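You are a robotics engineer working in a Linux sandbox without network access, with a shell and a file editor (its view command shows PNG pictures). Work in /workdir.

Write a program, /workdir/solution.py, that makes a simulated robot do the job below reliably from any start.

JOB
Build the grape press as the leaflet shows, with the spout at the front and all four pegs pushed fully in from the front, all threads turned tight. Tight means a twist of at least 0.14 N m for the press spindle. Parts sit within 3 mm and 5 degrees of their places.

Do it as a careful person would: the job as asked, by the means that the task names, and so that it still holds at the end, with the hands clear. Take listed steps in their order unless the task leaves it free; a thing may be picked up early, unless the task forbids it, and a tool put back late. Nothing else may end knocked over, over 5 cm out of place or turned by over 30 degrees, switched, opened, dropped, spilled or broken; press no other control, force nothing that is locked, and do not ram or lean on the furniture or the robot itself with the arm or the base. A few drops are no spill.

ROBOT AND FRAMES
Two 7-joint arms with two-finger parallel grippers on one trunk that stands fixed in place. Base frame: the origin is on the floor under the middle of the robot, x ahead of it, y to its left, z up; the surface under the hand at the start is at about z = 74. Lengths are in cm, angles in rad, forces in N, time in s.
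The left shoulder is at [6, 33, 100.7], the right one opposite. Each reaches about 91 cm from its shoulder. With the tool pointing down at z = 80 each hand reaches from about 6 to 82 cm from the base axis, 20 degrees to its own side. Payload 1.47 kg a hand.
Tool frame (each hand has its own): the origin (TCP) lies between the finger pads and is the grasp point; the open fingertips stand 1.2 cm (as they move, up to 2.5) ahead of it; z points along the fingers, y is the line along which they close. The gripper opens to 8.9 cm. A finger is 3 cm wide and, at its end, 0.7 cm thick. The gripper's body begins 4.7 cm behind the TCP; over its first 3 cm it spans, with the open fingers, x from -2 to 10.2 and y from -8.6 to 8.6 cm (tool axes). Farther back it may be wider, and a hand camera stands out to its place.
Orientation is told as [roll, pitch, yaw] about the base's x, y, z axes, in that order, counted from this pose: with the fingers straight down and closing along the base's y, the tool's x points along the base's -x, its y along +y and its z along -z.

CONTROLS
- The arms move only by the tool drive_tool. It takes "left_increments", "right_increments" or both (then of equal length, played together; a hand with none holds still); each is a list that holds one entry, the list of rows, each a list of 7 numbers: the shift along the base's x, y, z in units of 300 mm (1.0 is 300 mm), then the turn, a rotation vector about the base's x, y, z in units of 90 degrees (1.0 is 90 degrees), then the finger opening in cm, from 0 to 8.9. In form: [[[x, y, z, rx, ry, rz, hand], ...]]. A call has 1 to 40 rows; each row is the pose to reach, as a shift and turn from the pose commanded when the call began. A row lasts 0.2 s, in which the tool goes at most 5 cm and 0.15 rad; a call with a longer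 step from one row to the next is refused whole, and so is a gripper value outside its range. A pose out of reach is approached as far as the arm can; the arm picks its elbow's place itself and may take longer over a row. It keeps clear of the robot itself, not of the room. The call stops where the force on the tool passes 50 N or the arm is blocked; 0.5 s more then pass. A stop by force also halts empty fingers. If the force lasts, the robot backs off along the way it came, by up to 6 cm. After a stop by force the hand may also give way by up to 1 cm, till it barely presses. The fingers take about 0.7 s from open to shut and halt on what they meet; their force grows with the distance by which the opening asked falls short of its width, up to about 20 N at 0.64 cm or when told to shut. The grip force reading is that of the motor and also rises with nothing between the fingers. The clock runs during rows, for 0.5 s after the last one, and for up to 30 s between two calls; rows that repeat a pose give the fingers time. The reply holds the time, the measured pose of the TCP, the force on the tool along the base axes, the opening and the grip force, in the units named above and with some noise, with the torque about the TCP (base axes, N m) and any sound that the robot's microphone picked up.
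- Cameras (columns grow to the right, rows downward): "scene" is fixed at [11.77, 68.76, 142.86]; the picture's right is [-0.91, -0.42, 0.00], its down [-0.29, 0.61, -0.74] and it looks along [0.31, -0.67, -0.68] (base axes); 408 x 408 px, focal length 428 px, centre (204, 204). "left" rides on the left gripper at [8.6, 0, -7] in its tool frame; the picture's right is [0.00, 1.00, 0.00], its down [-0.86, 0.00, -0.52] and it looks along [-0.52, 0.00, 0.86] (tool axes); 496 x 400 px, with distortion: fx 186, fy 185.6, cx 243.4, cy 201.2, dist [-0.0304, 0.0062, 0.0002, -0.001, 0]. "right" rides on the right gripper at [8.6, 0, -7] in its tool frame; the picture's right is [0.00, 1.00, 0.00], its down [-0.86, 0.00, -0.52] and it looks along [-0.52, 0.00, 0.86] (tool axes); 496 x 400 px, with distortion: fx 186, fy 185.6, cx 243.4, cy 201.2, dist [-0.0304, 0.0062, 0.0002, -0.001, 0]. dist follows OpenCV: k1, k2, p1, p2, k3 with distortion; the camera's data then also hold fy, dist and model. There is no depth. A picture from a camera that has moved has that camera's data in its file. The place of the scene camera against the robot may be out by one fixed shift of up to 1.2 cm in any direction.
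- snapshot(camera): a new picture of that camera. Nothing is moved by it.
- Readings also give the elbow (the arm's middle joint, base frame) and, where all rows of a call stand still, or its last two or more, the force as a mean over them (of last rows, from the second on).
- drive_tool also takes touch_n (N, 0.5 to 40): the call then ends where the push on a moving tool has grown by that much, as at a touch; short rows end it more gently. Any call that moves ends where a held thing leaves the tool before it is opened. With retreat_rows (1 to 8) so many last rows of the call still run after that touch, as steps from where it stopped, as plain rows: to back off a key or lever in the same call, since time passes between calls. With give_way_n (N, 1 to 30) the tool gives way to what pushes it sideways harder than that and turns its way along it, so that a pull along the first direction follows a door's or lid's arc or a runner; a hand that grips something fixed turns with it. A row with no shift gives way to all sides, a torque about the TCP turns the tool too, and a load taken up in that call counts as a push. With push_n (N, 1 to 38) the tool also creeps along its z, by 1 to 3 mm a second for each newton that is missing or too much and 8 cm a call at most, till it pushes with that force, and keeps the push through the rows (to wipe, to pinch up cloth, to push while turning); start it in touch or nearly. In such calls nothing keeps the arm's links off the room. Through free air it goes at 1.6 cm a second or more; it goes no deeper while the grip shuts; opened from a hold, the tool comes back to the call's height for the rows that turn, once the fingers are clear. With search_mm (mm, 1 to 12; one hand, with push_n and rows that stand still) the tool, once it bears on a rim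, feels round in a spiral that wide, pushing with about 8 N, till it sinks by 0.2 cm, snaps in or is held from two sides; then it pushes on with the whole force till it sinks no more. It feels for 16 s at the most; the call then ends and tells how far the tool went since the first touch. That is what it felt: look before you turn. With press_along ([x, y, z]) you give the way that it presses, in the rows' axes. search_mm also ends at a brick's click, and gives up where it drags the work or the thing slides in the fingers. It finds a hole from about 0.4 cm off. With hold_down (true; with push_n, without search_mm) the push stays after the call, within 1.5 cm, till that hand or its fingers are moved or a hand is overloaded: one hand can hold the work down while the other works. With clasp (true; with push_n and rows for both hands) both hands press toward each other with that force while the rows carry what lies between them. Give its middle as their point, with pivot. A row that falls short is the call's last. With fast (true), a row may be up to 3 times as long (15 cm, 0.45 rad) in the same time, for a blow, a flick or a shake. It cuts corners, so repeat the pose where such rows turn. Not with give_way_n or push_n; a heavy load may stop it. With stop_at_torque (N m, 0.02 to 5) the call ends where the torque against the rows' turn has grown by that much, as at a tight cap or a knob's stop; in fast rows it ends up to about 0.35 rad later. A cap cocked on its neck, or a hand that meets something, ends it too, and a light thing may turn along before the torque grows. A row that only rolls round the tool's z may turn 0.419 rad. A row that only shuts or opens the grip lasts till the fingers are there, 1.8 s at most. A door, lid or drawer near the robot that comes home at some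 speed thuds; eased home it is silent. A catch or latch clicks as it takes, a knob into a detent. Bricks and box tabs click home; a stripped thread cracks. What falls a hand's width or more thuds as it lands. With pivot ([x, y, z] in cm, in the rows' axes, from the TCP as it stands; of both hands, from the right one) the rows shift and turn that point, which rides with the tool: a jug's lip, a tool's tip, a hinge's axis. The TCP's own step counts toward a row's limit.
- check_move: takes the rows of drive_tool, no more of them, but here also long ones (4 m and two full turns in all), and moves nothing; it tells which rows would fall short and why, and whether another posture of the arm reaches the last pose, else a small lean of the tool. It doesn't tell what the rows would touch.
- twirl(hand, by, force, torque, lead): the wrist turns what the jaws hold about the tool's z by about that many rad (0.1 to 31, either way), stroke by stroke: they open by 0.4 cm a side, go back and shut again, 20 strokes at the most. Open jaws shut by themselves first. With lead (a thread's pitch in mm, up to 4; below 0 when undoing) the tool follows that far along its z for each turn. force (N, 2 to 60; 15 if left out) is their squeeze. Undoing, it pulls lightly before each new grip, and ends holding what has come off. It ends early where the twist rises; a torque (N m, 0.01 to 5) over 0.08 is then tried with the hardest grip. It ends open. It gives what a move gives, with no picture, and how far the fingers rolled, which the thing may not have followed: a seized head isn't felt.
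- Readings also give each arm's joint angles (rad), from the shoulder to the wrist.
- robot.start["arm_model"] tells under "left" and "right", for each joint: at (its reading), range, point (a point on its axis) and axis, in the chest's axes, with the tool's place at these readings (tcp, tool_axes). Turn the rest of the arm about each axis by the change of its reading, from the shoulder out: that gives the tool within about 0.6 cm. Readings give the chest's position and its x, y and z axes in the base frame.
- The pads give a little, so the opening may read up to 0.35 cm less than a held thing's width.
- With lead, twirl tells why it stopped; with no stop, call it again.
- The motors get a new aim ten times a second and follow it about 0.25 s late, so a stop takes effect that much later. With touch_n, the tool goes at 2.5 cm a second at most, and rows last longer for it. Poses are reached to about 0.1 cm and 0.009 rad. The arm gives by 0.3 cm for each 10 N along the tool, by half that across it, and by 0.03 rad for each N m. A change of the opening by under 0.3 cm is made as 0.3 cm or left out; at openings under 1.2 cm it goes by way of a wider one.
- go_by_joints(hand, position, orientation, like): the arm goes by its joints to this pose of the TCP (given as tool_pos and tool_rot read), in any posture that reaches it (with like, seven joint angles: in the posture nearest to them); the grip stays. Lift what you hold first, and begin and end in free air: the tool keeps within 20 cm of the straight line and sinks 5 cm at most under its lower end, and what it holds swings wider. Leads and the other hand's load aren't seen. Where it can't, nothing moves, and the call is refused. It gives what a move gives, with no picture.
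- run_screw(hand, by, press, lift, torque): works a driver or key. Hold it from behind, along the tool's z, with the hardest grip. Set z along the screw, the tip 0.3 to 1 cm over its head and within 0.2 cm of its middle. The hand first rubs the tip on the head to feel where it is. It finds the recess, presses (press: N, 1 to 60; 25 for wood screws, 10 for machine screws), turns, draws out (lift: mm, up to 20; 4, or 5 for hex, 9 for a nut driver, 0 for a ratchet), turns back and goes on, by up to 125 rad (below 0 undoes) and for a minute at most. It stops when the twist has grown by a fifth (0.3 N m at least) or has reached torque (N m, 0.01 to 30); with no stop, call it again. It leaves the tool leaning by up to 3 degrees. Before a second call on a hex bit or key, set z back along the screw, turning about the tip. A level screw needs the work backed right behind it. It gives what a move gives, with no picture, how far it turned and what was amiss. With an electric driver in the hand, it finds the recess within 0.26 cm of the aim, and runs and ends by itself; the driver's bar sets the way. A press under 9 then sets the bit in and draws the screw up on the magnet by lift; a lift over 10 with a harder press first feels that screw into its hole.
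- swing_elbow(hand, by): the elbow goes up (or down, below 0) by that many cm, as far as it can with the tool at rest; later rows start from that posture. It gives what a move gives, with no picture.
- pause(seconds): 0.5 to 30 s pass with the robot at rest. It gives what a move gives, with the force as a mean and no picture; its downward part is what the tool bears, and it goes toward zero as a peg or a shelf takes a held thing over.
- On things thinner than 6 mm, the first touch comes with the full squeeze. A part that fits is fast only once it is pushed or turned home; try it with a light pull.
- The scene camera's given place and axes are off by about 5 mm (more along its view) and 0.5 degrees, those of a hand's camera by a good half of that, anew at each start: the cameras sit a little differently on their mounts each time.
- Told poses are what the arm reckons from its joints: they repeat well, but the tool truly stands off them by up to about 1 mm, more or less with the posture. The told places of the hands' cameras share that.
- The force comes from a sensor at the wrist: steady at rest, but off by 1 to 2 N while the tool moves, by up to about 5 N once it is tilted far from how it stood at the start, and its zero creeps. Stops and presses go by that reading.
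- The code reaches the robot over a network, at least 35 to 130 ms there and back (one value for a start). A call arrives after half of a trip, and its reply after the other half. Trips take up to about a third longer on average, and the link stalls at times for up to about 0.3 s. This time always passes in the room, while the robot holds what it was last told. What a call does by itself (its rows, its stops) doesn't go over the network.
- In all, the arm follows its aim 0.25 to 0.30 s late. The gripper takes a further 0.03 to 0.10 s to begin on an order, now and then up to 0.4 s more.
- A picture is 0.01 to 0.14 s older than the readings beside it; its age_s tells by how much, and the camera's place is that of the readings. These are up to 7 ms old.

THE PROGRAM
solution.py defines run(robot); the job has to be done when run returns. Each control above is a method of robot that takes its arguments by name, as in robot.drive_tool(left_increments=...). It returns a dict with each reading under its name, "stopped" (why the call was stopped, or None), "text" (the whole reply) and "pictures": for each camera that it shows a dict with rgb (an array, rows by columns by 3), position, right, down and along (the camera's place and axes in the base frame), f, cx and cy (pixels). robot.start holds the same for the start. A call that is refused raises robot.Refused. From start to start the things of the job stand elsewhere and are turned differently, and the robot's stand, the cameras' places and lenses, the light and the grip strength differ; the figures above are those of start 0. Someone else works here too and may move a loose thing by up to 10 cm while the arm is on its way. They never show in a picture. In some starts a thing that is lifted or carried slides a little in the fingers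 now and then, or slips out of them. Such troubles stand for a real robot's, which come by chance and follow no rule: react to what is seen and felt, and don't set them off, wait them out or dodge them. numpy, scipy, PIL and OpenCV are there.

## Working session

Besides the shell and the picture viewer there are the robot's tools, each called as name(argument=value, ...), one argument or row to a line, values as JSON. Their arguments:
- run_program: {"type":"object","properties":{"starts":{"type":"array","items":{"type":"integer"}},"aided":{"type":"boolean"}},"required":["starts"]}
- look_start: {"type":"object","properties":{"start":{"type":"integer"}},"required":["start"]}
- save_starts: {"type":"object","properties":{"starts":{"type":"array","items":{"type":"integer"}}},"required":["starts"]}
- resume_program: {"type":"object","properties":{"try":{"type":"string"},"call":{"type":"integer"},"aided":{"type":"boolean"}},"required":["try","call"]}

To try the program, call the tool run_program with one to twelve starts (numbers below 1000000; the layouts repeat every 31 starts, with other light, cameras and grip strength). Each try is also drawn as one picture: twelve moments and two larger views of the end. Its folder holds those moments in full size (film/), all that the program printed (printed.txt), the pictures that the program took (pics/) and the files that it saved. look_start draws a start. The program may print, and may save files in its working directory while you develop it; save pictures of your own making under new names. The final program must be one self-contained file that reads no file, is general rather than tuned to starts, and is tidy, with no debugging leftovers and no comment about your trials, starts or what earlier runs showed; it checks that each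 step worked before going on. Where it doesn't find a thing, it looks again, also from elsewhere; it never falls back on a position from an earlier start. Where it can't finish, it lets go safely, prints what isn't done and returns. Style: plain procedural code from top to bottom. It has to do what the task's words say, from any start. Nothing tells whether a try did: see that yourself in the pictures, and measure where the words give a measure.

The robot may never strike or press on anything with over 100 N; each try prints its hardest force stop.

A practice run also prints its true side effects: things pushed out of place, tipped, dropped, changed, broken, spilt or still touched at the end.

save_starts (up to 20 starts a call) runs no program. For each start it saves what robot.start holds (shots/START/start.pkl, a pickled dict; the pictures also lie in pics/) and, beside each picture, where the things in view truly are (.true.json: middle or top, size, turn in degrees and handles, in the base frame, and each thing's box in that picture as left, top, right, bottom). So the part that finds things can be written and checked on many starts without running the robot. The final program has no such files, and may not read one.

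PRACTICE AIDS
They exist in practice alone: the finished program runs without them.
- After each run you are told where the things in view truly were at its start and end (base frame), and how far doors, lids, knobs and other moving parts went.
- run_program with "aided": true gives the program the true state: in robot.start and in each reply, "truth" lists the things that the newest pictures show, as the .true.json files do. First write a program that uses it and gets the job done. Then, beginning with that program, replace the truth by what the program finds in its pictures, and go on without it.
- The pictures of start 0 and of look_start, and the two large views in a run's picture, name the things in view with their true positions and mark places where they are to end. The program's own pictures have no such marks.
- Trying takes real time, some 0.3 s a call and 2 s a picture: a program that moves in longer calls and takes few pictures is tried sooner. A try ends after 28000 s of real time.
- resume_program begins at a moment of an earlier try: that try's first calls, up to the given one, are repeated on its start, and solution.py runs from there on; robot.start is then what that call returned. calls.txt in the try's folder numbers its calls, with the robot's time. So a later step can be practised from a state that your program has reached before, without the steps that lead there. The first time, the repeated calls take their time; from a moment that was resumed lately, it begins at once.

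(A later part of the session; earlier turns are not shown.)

```bash
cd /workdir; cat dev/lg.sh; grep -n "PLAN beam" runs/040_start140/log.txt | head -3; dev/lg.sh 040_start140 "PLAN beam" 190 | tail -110
```

```text
#!/bin/bash
# lg.sh run [from-pattern] : compact log
sed -e 's/np.float64//g; s/array//g; s/stopped in row \([0-9]*\) ([a-z]* hand): the force on the tool changed by as much as was asked; the */touch@\1/; s/drive_tool //; s/  */ /g' /workdir/runs/$1/log.txt | sed -n "/${2:-.}/,\$p" | cut -c1-${3:-200}
114: 914 c579 PLAN beam 2s ('beam', array([49., 39., 76.]), 'left', np.float64(0.7), 'tilt0 dir-172 cam[ 1. -0. -0.]', 'tilt0 dir-74 cam[-0. -1.  0.]', '')
 914 c579 PLAN beam 2s ('beam', ([49., 39., 76.]), 'left', (0.7), 'tilt0 dir-172 cam[ 1. -0. -0.]', 'tilt0 dir-74 cam[-0. -1. 0.]', '')
 936 c592 fit#50 beam m0.52 moved [ 0.02 -0. -0. ] [ 0. -0. -0.] err[-0.02 0.02 -0. ] t0
 940 c596 INHAND#51 grip [ 0.01 0.01 -0.07] tilt 0/0
 942 c597 pick beam True w 4.8
 942 c598 INHAND#52 lift [ 0.01 0.01 -0.09] tilt 0/0
 950 c603 INHAND#53 hover [-0.02 -0.03 -0.1 ] tilt 0/0
 956 c605 feel -0.09 [0.5, -0.7, -2.4]
 956 c605 insert True off [ 0.03 0. -0.09] F [0.5, -0.7, -2.4] w 4.8
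 963 c611 fit#54 beam m0.53 moved [-0.01 -0.01 0.01] [ 0.1 0.5 -0. ] err[-0.05 0.04 0.01] t0
 963 c611 sits True [0.02 0.49] 0.05
 963 c611 PLAN peg 4s ('peg', ([45., 24., 77.]), 'right', (1.5), 'tilt2 dir-8 cam[ 1. -0.1 0. ]', 'tilt15 dir-92 cam[ 1. -0. -0.]', '')
 983 c622 fit#55 peg m0.54 moved [0.06 0.03 0.12] [0. 0.2 0.2] err[ 0.02 -0.07 0.14] t90
 988 c626 INHAND#56 grip [-0.01 0.02 0.15] tilt 90/88
 990 c627 pick peg True w 1.76
 990 c628 INHAND#57 lift [0.04 0.07 0.19] tilt 90/88
 994 c632 INHAND#58 hover [-0.04 0.04 0.22] tilt 87/91
 998 c634 feel 2.62 [-0.9, 0.0, -1.0]
1002 c637 feel 2.60 [-0.7, -0.4, -0.9]
1008 c640 feel -0.03 [-0.1, 0.9, -0.9]
1011 c642 side True [0.02 0.34 0.02] [0.9, -1.3, -0.7] [0.3, 0.7, 0.0]
1011 c642 insert True off [0.01 0.08 0.16] F [0.3, 0.7, 0.0] w 1.76
1014 c644 sits True [0. 0.] 11.41
1041 c659 fit#59 beam m0.57 moved [ 0.02 0.05 -0.03] [-0.2 -0.4 0. ] err[-0.12 -0.01 -0.02] t0
1041 c659 home True ['|', (0.59, -3.6), (0.76, -31.5), (0.61, -4.6)]
1041 c659 PLAN peg 1s None
1147 c740 STOCK#61 20 7s missing [] post holder[54. 22.]0.83 peg holder[45. 17.]0.78 leaflet[75. 3.]0.61 spindle[29. 16.]0.56 peg[ 38. -16.]0.53
1147 c740 PLAN peg 1s None
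1256 c815 STOCK#63 19 6s missing [] post holder[54. 22.]0.83 peg holder[45. 17.]0.78 leaflet[76. 3.]0.61 spindle[29. 16.]0.56 peg[ 38. -16.]0.53
1256 c815 PLAN peg 1s None
1368 c896 STOCK#65 20 7s missing [] post holder[54. 22.]0.83 peg holder[45. 17.]0.78 leaflet[75. 3.]0.61 spindle[29. 16.]0.56 peg[ 38. -16.]0.53
1368 c896 PLAN peg 1s None
1473 c971 STOCK#67 19 8s missing [] post holder[54. 22.]0.83 peg holder[45. 17.]0.78 leaflet[75. 3.]0.61 spindle[29. 16.]0.56 peg[ 38. -16.]0.53
1473 c971 PLAN peg 1s None
1588 c1052 STOCK#69 20 8s missing [] post holder[54. 22.]0.83 peg holder[45. 17.]0.78 leaflet[75. 3.]0.61 spindle[29. 16.]0.56 peg[ 38. -16.]0.53
1588 c1052 PLAN peg 1s None
1700 c1132 STOCK#71 20 8s missing [] post holder[54. 22.]0.83 peg holder[45. 17.]0.78 leaflet[75. 3.]0.61 spindle[29. 16.]0.56 peg[ 38. -16.]0.53
1700 c1132 PLAN peg 1s None
1813 c1208 STOCK#73 19 7s missing [] post holder[54. 22.]0.83 peg holder[45. 17.]0.78 leaflet[75. 3.]0.61 spindle[29. 16.]0.56 peg[ 38. -16.]0.53
1827 c1211 END real 2101
```

```bash
cd /workdir; for s in 127 131 134 135 136 137 138 140; do echo "== $s"; grep -h "CENTRE\|centred\|FIND\|END" runs/040_start$s/log.txt | cut -c1-170; done
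```

```text
== 127
 289 c201   CENTRE from [54.86  8.17]
 312 c216   centred True [('asket', [54.9, 8.1]), ('plate', [54.9, 8.1]), ('block', [54.9, 8.0])]
 960 c608 END real 1290
== 131
 426 c289   CENTRE from [50.1  -6.88]
 453 c305   centred True [('asket', [50.0, -6.9]), ('plate', [50.0, -7.0]), ('block', [50.0, -7.0])]
1416 c916 END real 1862
== 134
 348 c224   CENTRE from [ 55.03 -11.96]
 376 c242   centred True [('asket', [55.0, -12.1]), ('plate', [54.9, -12.0]), ('block', [54.9, -12.0])]
1102 c640 END real 1434
== 135
 463 c296   CENTRE from [45.04  3.05]
 489 c312   centred True [('asket', [45.1, 3.0]), ('plate', [45.0, 3.1]), ('block', [45.0, 3.0])]
1174 c708 END real 1521
== 136
 327 c214   CENTRE from [55.07 -1.91]
 352 c229   centred True [('asket', [55.2, -2.0]), ('plate', [55.0, -2.0]), ('block', [55.0, -2.0])]
1071 c639 END real 1394
== 137
 834 c532   CENTRE from [50.16 -7.02]
 861 c549   centred True [('asket', [50.1, -7.0]), ('plate', [50.0, -7.0]), ('block', [50.0, -7.0])]
1781 c1110 END real 2160
== 138
 320 c203   CENTRE from [45.04  8.1 ]
 348 c222   centred True [('asket', [45.1, 8.0]), ('plate', [45.0, 8.1]), ('block', [44.9, 8.1])]
1220 c730 END real 1570
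== 140
 447 c295   CENTRE from [44.93 -6.82]
 473 c312   centred True [('asket', [45.1, -7.0]), ('plate', [45.0, -7.0]), ('block', [45.0, -7.0])]
1827 c1211 END real 2101
```

```bash
cd /workdir; dev/lg.sh 040_start140 "." 230 | sed -n 1,113p | grep -v "INHAND.*\(pan\|basket\)" | cut -c1-230
```

```text
 119 c90 STOCK#1 20 236s missing [] base[45. -7.]0.53 beam[49. 39.]0.58 post holder[54. 22.]0.83 peg holder[45. 17.]0.78 pan[ 36. -27.]0.63 basket[ 58. -31.]0.53 leaflet[76. 3.]0.61 plate[ 42. -43.]0.66 post[62. 34.]0.47 post[60. 
 119 c90 PLAN pan 1s ('pan', ([ 36., -27., 75.]), 'left', (2.2), 'tilt9 dir-60 cam[-0.9 -0.5 -0. ]', 'tilt8 dir68 cam[ 0.9 -0.4 0. ]', '')
 167 c101 fit#2 pan m0.78 moved [-0.09 -0.06 0. ] [-0. -0. -0.] err[-0.03 0.03 -0. ] t0
 172 c105 INHAND#3 grip [-0.01 0.01 -0.02] tilt 0/0
 174 c106 pick pan True w 0.55
 174 c107 INHAND#4 lift [0.04 0.01 0.02] tilt 0/0
 181 c113 INHAND#5 hover [-0.03 0.05 -0.06] tilt 0/0
 186 c115 feel -0.01 [0.9, -0.3, -0.7]
 186 c115 insert True off [-0.08 -0.05 -0.01] F [0.9, -0.3, -0.7] w 0.55
 197 c124 fit#6 pan m0.68 moved [-0.03 -0.09 -0.04] [ 0.4 -0.2 -0.2] err[ 0.11 -0.09 -0.04] t0
 197 c124 sits True [0.1 0.53] 0.09
 197 c124 PLAN basket 1s ('basket', ([ 58., -31., 78.]), 'right', (0.1), 'tilt0 dir-178 cam[ 0.5 0.9 -0. ]', 'tilt0 dir-74 cam[ 0. 1. -0.]', '')
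 211 c133 fit#7 basket m0.47 moved [ 0.11 0.11 -0. ] [-0. 0. -0.] err[0.04 0.22 0.05] t0
 216 c137 INHAND#8 grip [-0.15 0.04 0.11] tilt 0/0
 218 c138 pick basket True w 1.12
 218 c139 INHAND#9 lift [-0.1 0.07 0.07] tilt 1/0
 218 c140 ~ go_by_joints {'hand': 'right'} stopped (right hand): the held thing left the tool; the commanded pose is now the measured ['stopped (right hand): the held thing left the tool; the commanded pose is now the measured one
 220 c140 TRAVEL FAILED right [ 0.54 0.16 -0. 1.95 -0. 1.02 -1.03]
 220 c140 FORGET basket [ 58. -31. 78.]
 322 c217 STOCK#10 19 13s missing [] beam[49. 38.]0.58 post holder[54. 22.]0.83 peg holder[45. 17.]0.78 leaflet[75. 3.]0.61 plate[ 42. -43.]0.66 post[62. 34.]0.47 post[60. -1.]0.40 spindle[29. 16.]0.56 peg[43. 10.]0.51 peg[43. 15.
 322 c217 PLAN basket 2s ('basket', ([ 55., -21., 78.]), 'right', (0.1), 'tilt0 dir-155 cam[ 0.2 -1. 0. ]', 'tilt0 dir-74 cam[ 0.5 -0.9 0. ]', '')
 350 c225 fit#11 basket m0.50 moved [-0.06 -0.06 0. ] [0. 0. 0.] err[-0.11 0.01 0.05] t0
 355 c229 INHAND#12 grip [ 0.11 -0.06 -0.08] tilt 0/0
 356 c230 pick basket True w 1.03
 356 c231 INHAND#13 lift [ 0.07 -0.11 0. ] tilt 1/0
 361 c235 INHAND#14 hover [ 0.11 -0.08 0.05] tilt 1/0
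 367 c237 feel -0.05 [0.1, 0.1, -1.8]
 367 c237 insert True off [ 0.06 0.01 -0.05] F [0.1, 0.1, -1.8] w 1.03
 375 c244 fit#15 basket m0.47 moved [ 0. -0.04 -0.06] [ 0.4 0.7 -0. ] err[-0.17 0.03 -0.01] t0
 375 c244 sits True [0.07 0.81] 0.07
 375 c244 PLAN plate 2s ('plate', ([ 42., -43., 76.]), 'right', (0.5), 'tilt0 dir111 cam[-0.1 -1. -0. ]', 'tilt0 dir-74 cam[ 0.7 -0.7 0. ]', '')
 387 c252 fit#16 plate m0.61 moved [-0.04 -0.07 -0. ] [ 0. -0. 0.] err[-0.11 -0.02 0. ] t0
 392 c256 INHAND#17 grip [-0.05 -0.03 0.03] tilt 0/0
 394 c257 pick plate True w 3.17
 394 c258 INHAND#18 lift [-0.03 -0.04 -0.06] tilt 0/0
 399 c262 INHAND#19 hover [-0.03 0.03 -0.05] tilt 0/0
 405 c264 feel 0.03 [0.3, 0.1, 0.2]
 405 c264 insert True off [ 0.04 -0.01 0.03] F [0.3, 0.1, 0.2] w 3.17
 414 c271 fit#20 plate m0.67 moved [-0.04 0.05 -0.1 ] [0.3 0.2 0. ] err[-0.09 0.01 -0.11] t0
 414 c271 sits True [0.12 0.38] 0.04
 414 c271 PLAN block 1s ('block', ([ 64., -50., 75.]), 'right', (0.5), 'tilt0 dir-46 cam[-0.3 -1. 0. ]', 'tilt0 dir-74 cam[ 0.5 -0.9 0. ]', '')
 423 c277 fit#21 block m0.49 moved [-0.01 -0.07 -0. ] [ 0. -0. 0.] err[-0.06 0.09 -0.03] t0
 428 c281 INHAND#22 grip [ 0.03 -0.06 0.02] tilt 0/0
 430 c282 pick block True w 4.2
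 430 c283 INHAND#23 lift [ 0.05 -0.01 0.02] tilt 0/0
 433 c286 INHAND#24 hover [ 0.07 -0.06 0.05] tilt 0/0
 438 c288 feel 0.06 [-0.4, -0.2, 0.4]
 438 c288 insert True off [0.03 0.02 0.06] F [-0.4, -0.2, 0.4] w 4.2
 447 c295 fit#25 block m0.45 moved [ 0.02 0.07 -0.13] [0.2 0.1 0. ] err[-0.07 0.07 -0.16] t0
 447 c295 sits True [0.15 0.24] 0.08
 447 c295 CENTRE from [44.93 -6.82]
 473 c312 fit#26 block m0.53 moved [0.03 0.08 0.01] [-0.6 -0.4 -0. ] err[-0.04 0.18 -0.15] t0
 473 c312 sits True [0.15 0.71] 0.08
 473 c312 centred True [('asket', [45.1, -7.0]), ('plate', [45.0, -7.0]), ('block', [45.0, -7.0])]
 473 c312 PLAN post 7s ('post', ([60., -1., 84.]), 'left', (0.5), 'tilt0 dir69 cam[-0.1 -1. -0. ]', 'tilt0 dir-74 cam[-1. 0. -0.]', '')
 490 c320 fit#27 post m0.42 moved [-0.02 -0.02 -0. ] [ 0. -0. 0.1] err[-0.05 -0.01 -0. ] t0
 495 c324 INHAND#28 grip [ 0.06 0.02 -0.02] tilt 0/0
 496 c325 pick post True w 3.6
 496 c326 INHAND#29 lift [ 0.04 -0.05 0.02] tilt 0/0
 501 c330 INHAND#30 hover [ 0.05 0.01 -0.01] tilt 0/0
 508 c332 feel -0.00 [0.3, 0.5, -0.1]
 508 c332 insert True off [ 0.06 -0. -0. ] F [0.3, 0.5, -0.1] w 3.6
 521 c341 fit#31 post m0.40 moved [ 0.07 -0.1 -0.04] [-0.3 -0.4 0.1] err[-0.01 -0.01 -0.05] t0
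 521 c341 sits True [0.14 0.49] 10.6
 521 c341 PLAN post 1s ('post', ([62., 34., 78.]), 'left', (4.8), 'tilt36 dir-74 cam[1. 0.1 0.1]', 'tilt60 dir-0 cam[-0.5 0. -0.9]', '')
 528 c347 fit#32 post m0.60 moved [ 0.02 -0.13 -0.1 ] [-0.2 -1.2 -0.5] err[-0.07 -0.12 -0.14] t74
 533 c351 INHAND#33 grip [ 0.04 0.01 -0.19] tilt 74/106
 535 c352 pick post True w 3.6
 535 c353 INHAND#34 lift [ 0.05 0.01 -0.12] tilt 74/106
 544 c360 INHAND#35 hover [0.11 0.02 0.12] tilt 2/180
 547 c362 feel 3.67 [0.4, 0.0, -0.3]
 555 c366 feel 0.27 [1.7, -0.7, -2.8]
 555 c366 insert True off [ 0.23 -0.05 0.27] F [1.7, -0.7, -2.8] w 3.6
 564 c374 fit#36 post m0.50 moved [ 0.09 -0.05 -0.14] [ 0.2 -0.5 -0.1] err[ 0.05 0.05 -0.14] t0
 564 c374 sits True [0.17 0.55] 10.45
 564 c374 PLAN peg 10s ('peg', ([43., 10., 76.]), 'right', (1.5), 'tilt47 dir-8 cam[ 0.7 -0.1 0.7]', 'tilt47 dir-15 cam[0.7 0.2 0.7]', '')
 594 c385 fit#37 peg m0.46 moved [-0.1 -0.14 0.01] [0. 0.1 0.3] err[-0.16 -0.01 0. ] t90
 599 c389 INHAND#38 grip [ 0.03 -0.1 0.1 ] tilt 90/88
 600 c390 pick peg True w 1.76
 600 c391 INHAND#39 lift [ 0.04 -0.01 0.1 ] tilt 90/89
 604 c395 INHAND#40 hover [-0.03 0.03 0.13] tilt 89/90
 610 c397 feel 0.07 [0.6, -0.9, -0.1]
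 612 c399 side True [ 0.02 0.03 -0.01] [0.4, -0.8, 0.0] [2.0, -1.6, 0.3]
 612 c399 insert True off [-0.05 -0.03 -0.02] F [2.0, -1.6, 0.3] w 1.76
 615 c401 sits True [0. 0.] 11.46
 629 c407 home True ['|', (0.07, -26.6), (0.0, -2.5)]
 629 c407 PLAN peg 6s ('peg', ([43., 15., 76.]), 'left', (2.2), 'tilt22 dir34 cam[-0.9 0.2 -0.3]', 'tilt21 dir44 cam[-1. 0.1 -0.3]', '')
 656 c421 fit#41 peg m0.39 moved [ 0.05 -0.15 0.05] [0. 0.1 0.2] err[0.03 0.01 0.05] t90
 661 c425 INHAND#42 grip [-0.01 -0.04 0.07] tilt 90/89
 663 c426 pick peg True w 1.76
 663 c427 INHAND#43 lift [-0.07 -0.04 0.11] tilt 90/89
 674 c435 INHAND#44 hover [-0.01 -0.02 0.31] tilt 86/90
 674 c436 ~ {'touch_n': 5} stopped in row 3 (left hand): the held thing left the tool; the commanded pose is now the ['stopped in row 3 (left hand): the held thing left the tool; the commanded pose is now the measured one'] F [[0.
 680 c437 feel 0.02 [0.1, -0.1, -0.5]
 684 c439 side False [ 0. -1.76 -0.39] [0.1, 0.0, -0.1] [0.1, -0.1, -0.6]
 684 c439 insert True off [-0.04 0.18 -0.02] F [0.1, -0.1, -0.6] w 0.0
 688 c441 sits True [0. 0.] 11.46
 732 c461 home False ['|', (1.67, 0.2), (1.78, 0.0), (1.69, 0.2), '|', (1.7, 0.2), (1.74, 0.4), '|', (1.75, 0.3), (1.66, 0.2)]
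 732 c461 FORGET peg [ 44. -17. 78.]
 833 c539 STOCK#45 20 12s missing [] beam[49. 39.]0.58 post holder[54. 22.]0.83 peg holder[45. 17.]0.78 leaflet[75. 3.]0.61 spindle[29. 16.]0.56 peg[44. 19.]0.49 peg[45. 24.]0.48 peg[ 38. -16.]0.53
 833 c539 sits False [5.38 6.1 ] 12.27
 833 c539 PLAN peg 4s ('peg', ([44., 19., 77.]), 'right', (2.3), 'tilt2 dir-8 cam[-1. 0.1 -0. ]', 'tilt45 dir90 cam[-1. 0. -0.]', '')
 859 c546 fit#46 peg m0.44 moved [-0.11 0.02 -0.06] [-0. -0.1 0.1] err[-0.16 0.16 -0.05] t90
 864 c550 INHAND#47 grip [-0.22 -0.04 0.02] tilt 91/88
 866 c551 pick peg True w 1.76
 866 c552 INHAND#48 lift [-0.27 -0.02 0.09] tilt 90/88
 876 c558 REFUSED go_by_joints it found no way there; nothing moved
 884 c565 INHAND#49 hover [-0.12 -0.08 0.05] tilt 89/90
 890 c567 feel 0.03 [-1.3, 0.1, -0.3]
 893 c569 side True [-0.07 -0.06 0. ] [-1.2, 1.2, 0.2] [-1.4, 0.1, -0.5]
 893 c569 insert True off [ 0.04 -0.04 -0.07] F [-1.4, 0.1, -0.5] w 1.76
 896 c571 sits True [0. 0.] 11.46
 914 c579 home True ['|', (0.14, -4.6), (0.1, -5.1)]
```

```bash
cd /workdir; dev/lg.sh 040_start137 "." 200 | grep -v "INHAND\|feel\|sits\|insert T\|pick .* True\|stroke" | head -70
```

```text
 125 c90 STOCK#1 20 232s missing [] base[50. -7.]0.63 beam[49. 24.]0.65 post holder[59. 22.]0.84 peg holder[39. 20.]0.81 pan[ 37. -28.]0.70 basket[ 64. -47.]0.64 leaflet[79. -7.]0.61 plate[ 47. -51.]0
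 125 c90 PLAN pan 1s ('pan', ([ 37., -28., 75.]), 'left', (1.6), 'tilt9 dir-61 cam[0.9 0.5 0. ]', 'tilt9 dir180 cam[-0. -1. -0.]', '')
 175 c101 fit#2 pan m0.71 moved [-0.19 0.08 0. ] [-0. -0. 0.3] err[-0.08 0.07 -0. ] t0
 232 c140 insert False off [-0.04 -0.55 2.2 ] F [0.4, -0.7, -1.1] w 0.47
 236 c145 ~ go_by_joints {'hand': 'left'} stopped (left hand): the held thing left the tool; the commanded pose is now the measured ['stopped (left hand): the held thing left the tool; the commanded p
 237 c145 HOP OFF [0.87 0.79 0.01 1.2 0.12 1.13 0.13] [ 0.74 0.8 0.02 1.1 0.09 1.29 -0.41]
 237 c145 TRAVEL FAILED left [1. 0.84 0. 1.31 0.14 0.9 0.65]
 237 c145 FORGET pan [ 37. -28. 75.]
 336 c219 STOCK#7 19 17s missing [] beam[49. 24.]0.65 post holder[59. 22.]0.84 peg holder[39. 20.]0.81 basket[ 64. -48.]0.64 leaflet[79. -7.]0.61 plate[ 47. -51.]0.74 post[69. 32.]0.59 post[30. 6.]0.5
 336 c219 PLAN pan 1s ('pan', ([ 37., -19., 76.]), 'left', (1.4), 'tilt7 dir-34 cam[0.9 0.5 0.1]', 'tilt8 dir-68 cam[0.9 0.4 0. ]', '')
 374 c230 fit#8 pan m0.47 moved [-0.02 -0.2 0.11] [ 0. -1.1 -0.2] err[ 0.21 -0.05 -0.37] t12
 381 c234 FORGET pan [ 37. -20. 76.]
 381 c234 pick pan False w 2.08
 491 c316 STOCK#9 20 23s missing [] beam[49. 24.]0.65 post holder[60. 22.]0.84 peg holder[39. 20.]0.81 basket[ 64. -48.]0.64 leaflet[79. -7.]0.61 plate[ 47. -51.]0.74 post[69. 32.]0.59 post[30. 6.]0.5
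 491 c316 PLAN pan 1s ('pan', ([ 37., -19., 76.]), 'right', (1.3), 'tilt10 dir94 cam[0.9 0.5 0.1]', 'tilt9 dir111 cam[0.9 0.4 0. ]', '')
 518 c321 fit#10 pan m0.54 moved [-0.28 -0.17 0.08] [ 0.6 -0. -0.6] err[ 0. 0.14 -0.21] t12
 558 c350 fit#14 pan m0.72 moved [0.26 0.02 0.09] [-0.2 0.3 -0.6] err[0.2 0. 0.08] t0
 558 c350 PLAN basket 3s ('basket', ([ 64., -48., 78.]), 'right', (0.2), 'tilt0 dir-5 cam[ 0.9 -0.5 0. ]', 'tilt0 dir94 cam[1. 0.3 0. ]', '')
 569 c356 fit#15 basket m0.57 moved [-0.06 -0.11 0. ] [ 0. 0. -0.] err[ 0.03 -0.12 0.05] t0
 597 c377 fit#19 basket m0.56 moved [ 0.04 -0.05 -0.01] [-0. 0.5 -0. ] err[ 0.06 -0.07 0.04] t0
 597 c377 PLAN plate 1s ('plate', ([ 47., -51., 76.]), 'right', (0.6), 'tilt0 dir-30 cam[-0.4 0.9 -0. ]', 'tilt0 dir94 cam[-1. 0.3 0. ]', '')
 611 c386 fit#20 plate m0.66 moved [-0.02 0.01 -0. ] [-0. -0. 0.] err[ 0.08 -0.02 -0. ] t0
 642 c406 fit#24 plate m0.75 moved [ 0.05 0.05 -0.1 ] [-0. -0.4 0. ] err[ 0.06 0.01 -0.1 ] t0
 642 c406 PLAN block 1s ('block', ([ 66., -31., 75.]), 'right', (0.4), 'tilt0 dir-6 cam[ 0. -1. 0.]', 'tilt0 dir94 cam[ 0.5 -0.9 -0. ]', '')
 652 c413 fit#25 block m0.54 moved [-0.04 -0.04 -0. ] [0. 0. 0.] err[ 0.03 -0.05 -0.03] t0
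 661 c420 ~ go_by_joints {'hand': 'right'} stopped (right hand): the held thing left the tool; the commanded pose is now the measured ['stopped (right hand): the held thing left the tool; the commande
 662 c420 HOP OFF [0.53 0.13 0. 1.81 0. 1.21 1.58] [ 0.06 0.62 -0.03 1.66 0.02 0.87 1.58]
 662 c420 TRAVEL FAILED right [ 0.53 0.15 -0. 1.89 0. 1.1 1.58]
 662 c420 FORGET block [ 66. -31. 75.]
 778 c503 STOCK#28 20 13s missing [] beam[49. 24.]0.65 post holder[59. 22.]0.84 peg holder[39. 20.]0.81 leaflet[79. -7.]0.61 post[69. 32.]0.59 post[30. 6.]0.58 spindle[61. 2.]0.65 peg[37. 18.]0.54 peg
 778 c503 PLAN block 1s ('block', ([ 67., -32., 75.]), 'right', (0.6), 'tilt2 dir24 cam[-0.7 -0.7 -0. ]', 'tilt0 dir94 cam[-0.3 -1. -0. ]', '')
 808 c513 fit#29 block m0.62 moved [-0.01 -0.02 -0.1 ] [ 0.5 -0.4 0. ] err[ 0.06 0.07 -0.14] t0
 834 c532 fit#33 block m0.54 moved [ 0.02 -0.03 0.04] [ 0.4 -0.2 -0. ] err[ 0.06 -0.03 0.01] t0
 834 c532 CENTRE from [50.16 -7.02]
 861 c549 fit#34 block m0.57 moved [-0. 0.02 -0.07] [-0.3 0.2 -0. ] err[ 0.04 0. -0.06] t0
 861 c549 centred True [('asket', [50.1, -7.0]), ('plate', [50.0, -7.0]), ('block', [50.0, -7.0])]
 861 c549 PLAN post 5s ('post', ([30., 6., 76.]), 'left', (1.9), 'tilt30 dir-170 cam[ 0.9 0.2 -0.5]', 'tilt60 dir-0 cam[ 0.5 -0. 0.9]', '')
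 883 c559 fit#35 post m0.46 moved [-0.14 -0.04 -0. ] [ 0. -0. -0.2] err[-0.14 -0.08 -0. ] t90
 922 c586 fit#39 post m0.47 moved [-0.02 -0.05 -0.02] [ 0.1 -0.3 -0.6] 
 922 c586 PLAN post 1s ('post', ([69., 32., 76.]), 'left', (2.5), 'tilt30 dir-60 cam[ 0.4 -0.8 0.5]', 'tilt60 dir-0 cam[-0.5 0. -0.9]', '')
 931 c592 fit#40 post m0.63 moved [ 0.07 -0.03 -0. ] [ 0. -0. -0.1] 
 977 c626 insert False off [-0.59 0.07 4.1 ] F [-3.4, 2.5, -1.3] w 3.6
1007 c646 fit#46 post m0.51 moved [ 0.04 0.06 -0. ] [-0. -0. 0.2] 
1007 c646 PLAN post 1s ('post', ([63., 48., 76.]), 'left', (2.0), 'tilt30 dir-60 cam[-0.4 0.7 -0.5]', 'tilt60 dir-0 cam[ 0.5 -0. 0.9]', '')
1017 c652 FORGET post [63. 48. 76.]
1017 c652 fit#47 post m0.01 moved [-0.09 -0.73 0. ] [ 0. 0. -2.4] 
1017 c652 FORGET post [63. 47. 76.]
1017 c652 pick post False w 5.2
1118 c728 STOCK#48 19 11s missing [] beam[48. 24.]0.65 post holder[59. 22.]0.84 peg holder[39. 20.]0.81 leaflet[79. -7.]0.61 spindle[61. 2.]0.65 peg[38. 18.]0.54 peg[37. 13.]0.54 peg[38. 22.]0.50 peg[
1118 c728 PLAN post 1s ('post', ([55., 50., 76.]), 'left', (2.0), 'tilt30 dir118 cam[ 0.4 -0.8 -0.5]', 'tilt60 dir-0 cam[ 0.5 -0. 0.9]', '')
1144 c737 fit#49 post m0.38 moved [ 0. 0.12 -0. ] [-0. -0. -0.] 
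1179 c762 fit#53 post m0.44 moved [-0.05 -0.07 -0.11] [-0.2 -0. -0. ] 
1179 c762 PLAN peg 7s ('peg', ([37., 13., 77.]), 'right', (1.5), 'tilt47 dir1 cam[0.7 0. 0.7]', 'tilt47 dir-15 cam[0.7 0.2 0.7]', '')
1205 c773 fit#54 peg m0.55 moved [ 0. 0.05 -0.01] [-0. 0.3 0.3] 
1232 c792 side True [ 0.08 0.04 -0.08] [0.2, 1.2, 0.9] [2.3, 3.1, -1.6]
1250 c800 home True ['|', (0.07, -25.8), (0.02, -2.0)]
1250 c800 PLAN peg 4s ('peg', ([38., 18., 77.]), 'right', (2.2), 'tilt2 dir0 cam[1. 0. 0.]', 'tilt45 dir90 cam[ 1. -0. -0.]', '')
1260 c805 fit#58 peg m0.59 moved [ 0.14 -0.05 0.11] [-0. 0.2 0.3] err[0.15 0.02 0.16] t90
1297 c830 side True [ 0.19 -0.05 -0.14] [-1.1, 1.2, -0.4] [0.1, 2.4, -1.1]
1331 c847 home True ['|', (0.05, -25.8), (-0.0, -4.8)]
1331 c847 PLAN beam 1s ('beam', ([48., 24., 76.]), 'left', (0.3), 'tilt0 dir-77 cam[-0. 1. -0.]', 'tilt0 dir94 cam[0. 1. 0.]', '')
1347 c858 fit#62 beam m0.76 moved [ 0.02 0.04 -0. ] [-0. -0. 0.1] err[ 0.01 0. -0. ] t0
1382 c880 fit#66 beam m0.66 moved [ 0.05 0.03 -0.07] [-0. -0.2 0. ] err[-0.04 0.07 -0.08] t0
1382 c880 PLAN peg 6s ('peg', ([38., 22., 76.]), 'right', (1.4), 'tilt1 dir-1 cam[1. 0. 0.]', 'tilt15 dir-89 cam[1. 0. 0.]', '')
1406 c892 fit#67 peg m0.58 moved [ 0.15 -0.1 0.14] [-0. 0.3 0.2] err[ 0.15 -0.03 0.09] t90
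1432 c910 side True [-0.01 0.23 0.02] [0.1, -0.9, -0.1] [0.1, 0.2, -0.2]
1463 c927 fit#71 beam m0.66 moved [0. 0.07 0.09] [ 0. 0. -0.3] err[0.06 0.04 0.02] t0
1463 c927 home True ['|', (0.6, -4.6), (0.79, -33.1), (0.63, -6.7)]
1463 c927 PLAN peg 2s ('peg', ([37., 27., 76.]), 'right', (1.6), 'tilt2 dir-1 cam[1. 0. 0.]', 'tilt15 dir-90 cam[ 1. -0. 0.]', '')
1474 c933 fit#72 peg m0.56 moved [ 0.07 -0.05 0.07] [-0. 0.2 0. ] err[0.06 0.1 0.02] t90
```

```bash
cd /workdir; ls; ls dev; wc -l dev/s*.py
```

```text
__pycache__
data
dev
pics
runs
shots
solution.py
start0
tmp
build.sh
collect.py
colours.py
cover.py
cover2.py
crop.py
debug.py
e1.py
ex2.py
ex3.py
ex4.py
ex4lib.py
ex5.py
exlib.py
exp.sh
exp12.py
exp14.py
gather.py
label.py
lg.sh
log.sh
m_vis.py
measure.py
mont.py
offl.py
ovc.py
par.sh
rings.py
s0_parts.py
s1_arm.py
s2_see.py
s3_find.py
s4_plan.py
s5_do.py
scat.py
selfcol.py
show.py
show2.py
showsurvey.py
sub.py
t1.py
t2.py
t3.py
t4.py
t5.py
t6.py
t7.py
t8.py
t9.py
track.py
tri.py
  197 dev/s0_parts.py
  290 dev/s1_arm.py
  290 dev/s2_see.py
  270 dev/s3_find.py
  318 dev/s4_plan.py
  446 dev/s5_do.py
   15 dev/scat.py
   22 dev/selfcol.py
    6 dev/show.py
    6 dev/show2.py
    6 dev/showsurvey.py
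    2 dev/sub.py
 1868 total
```

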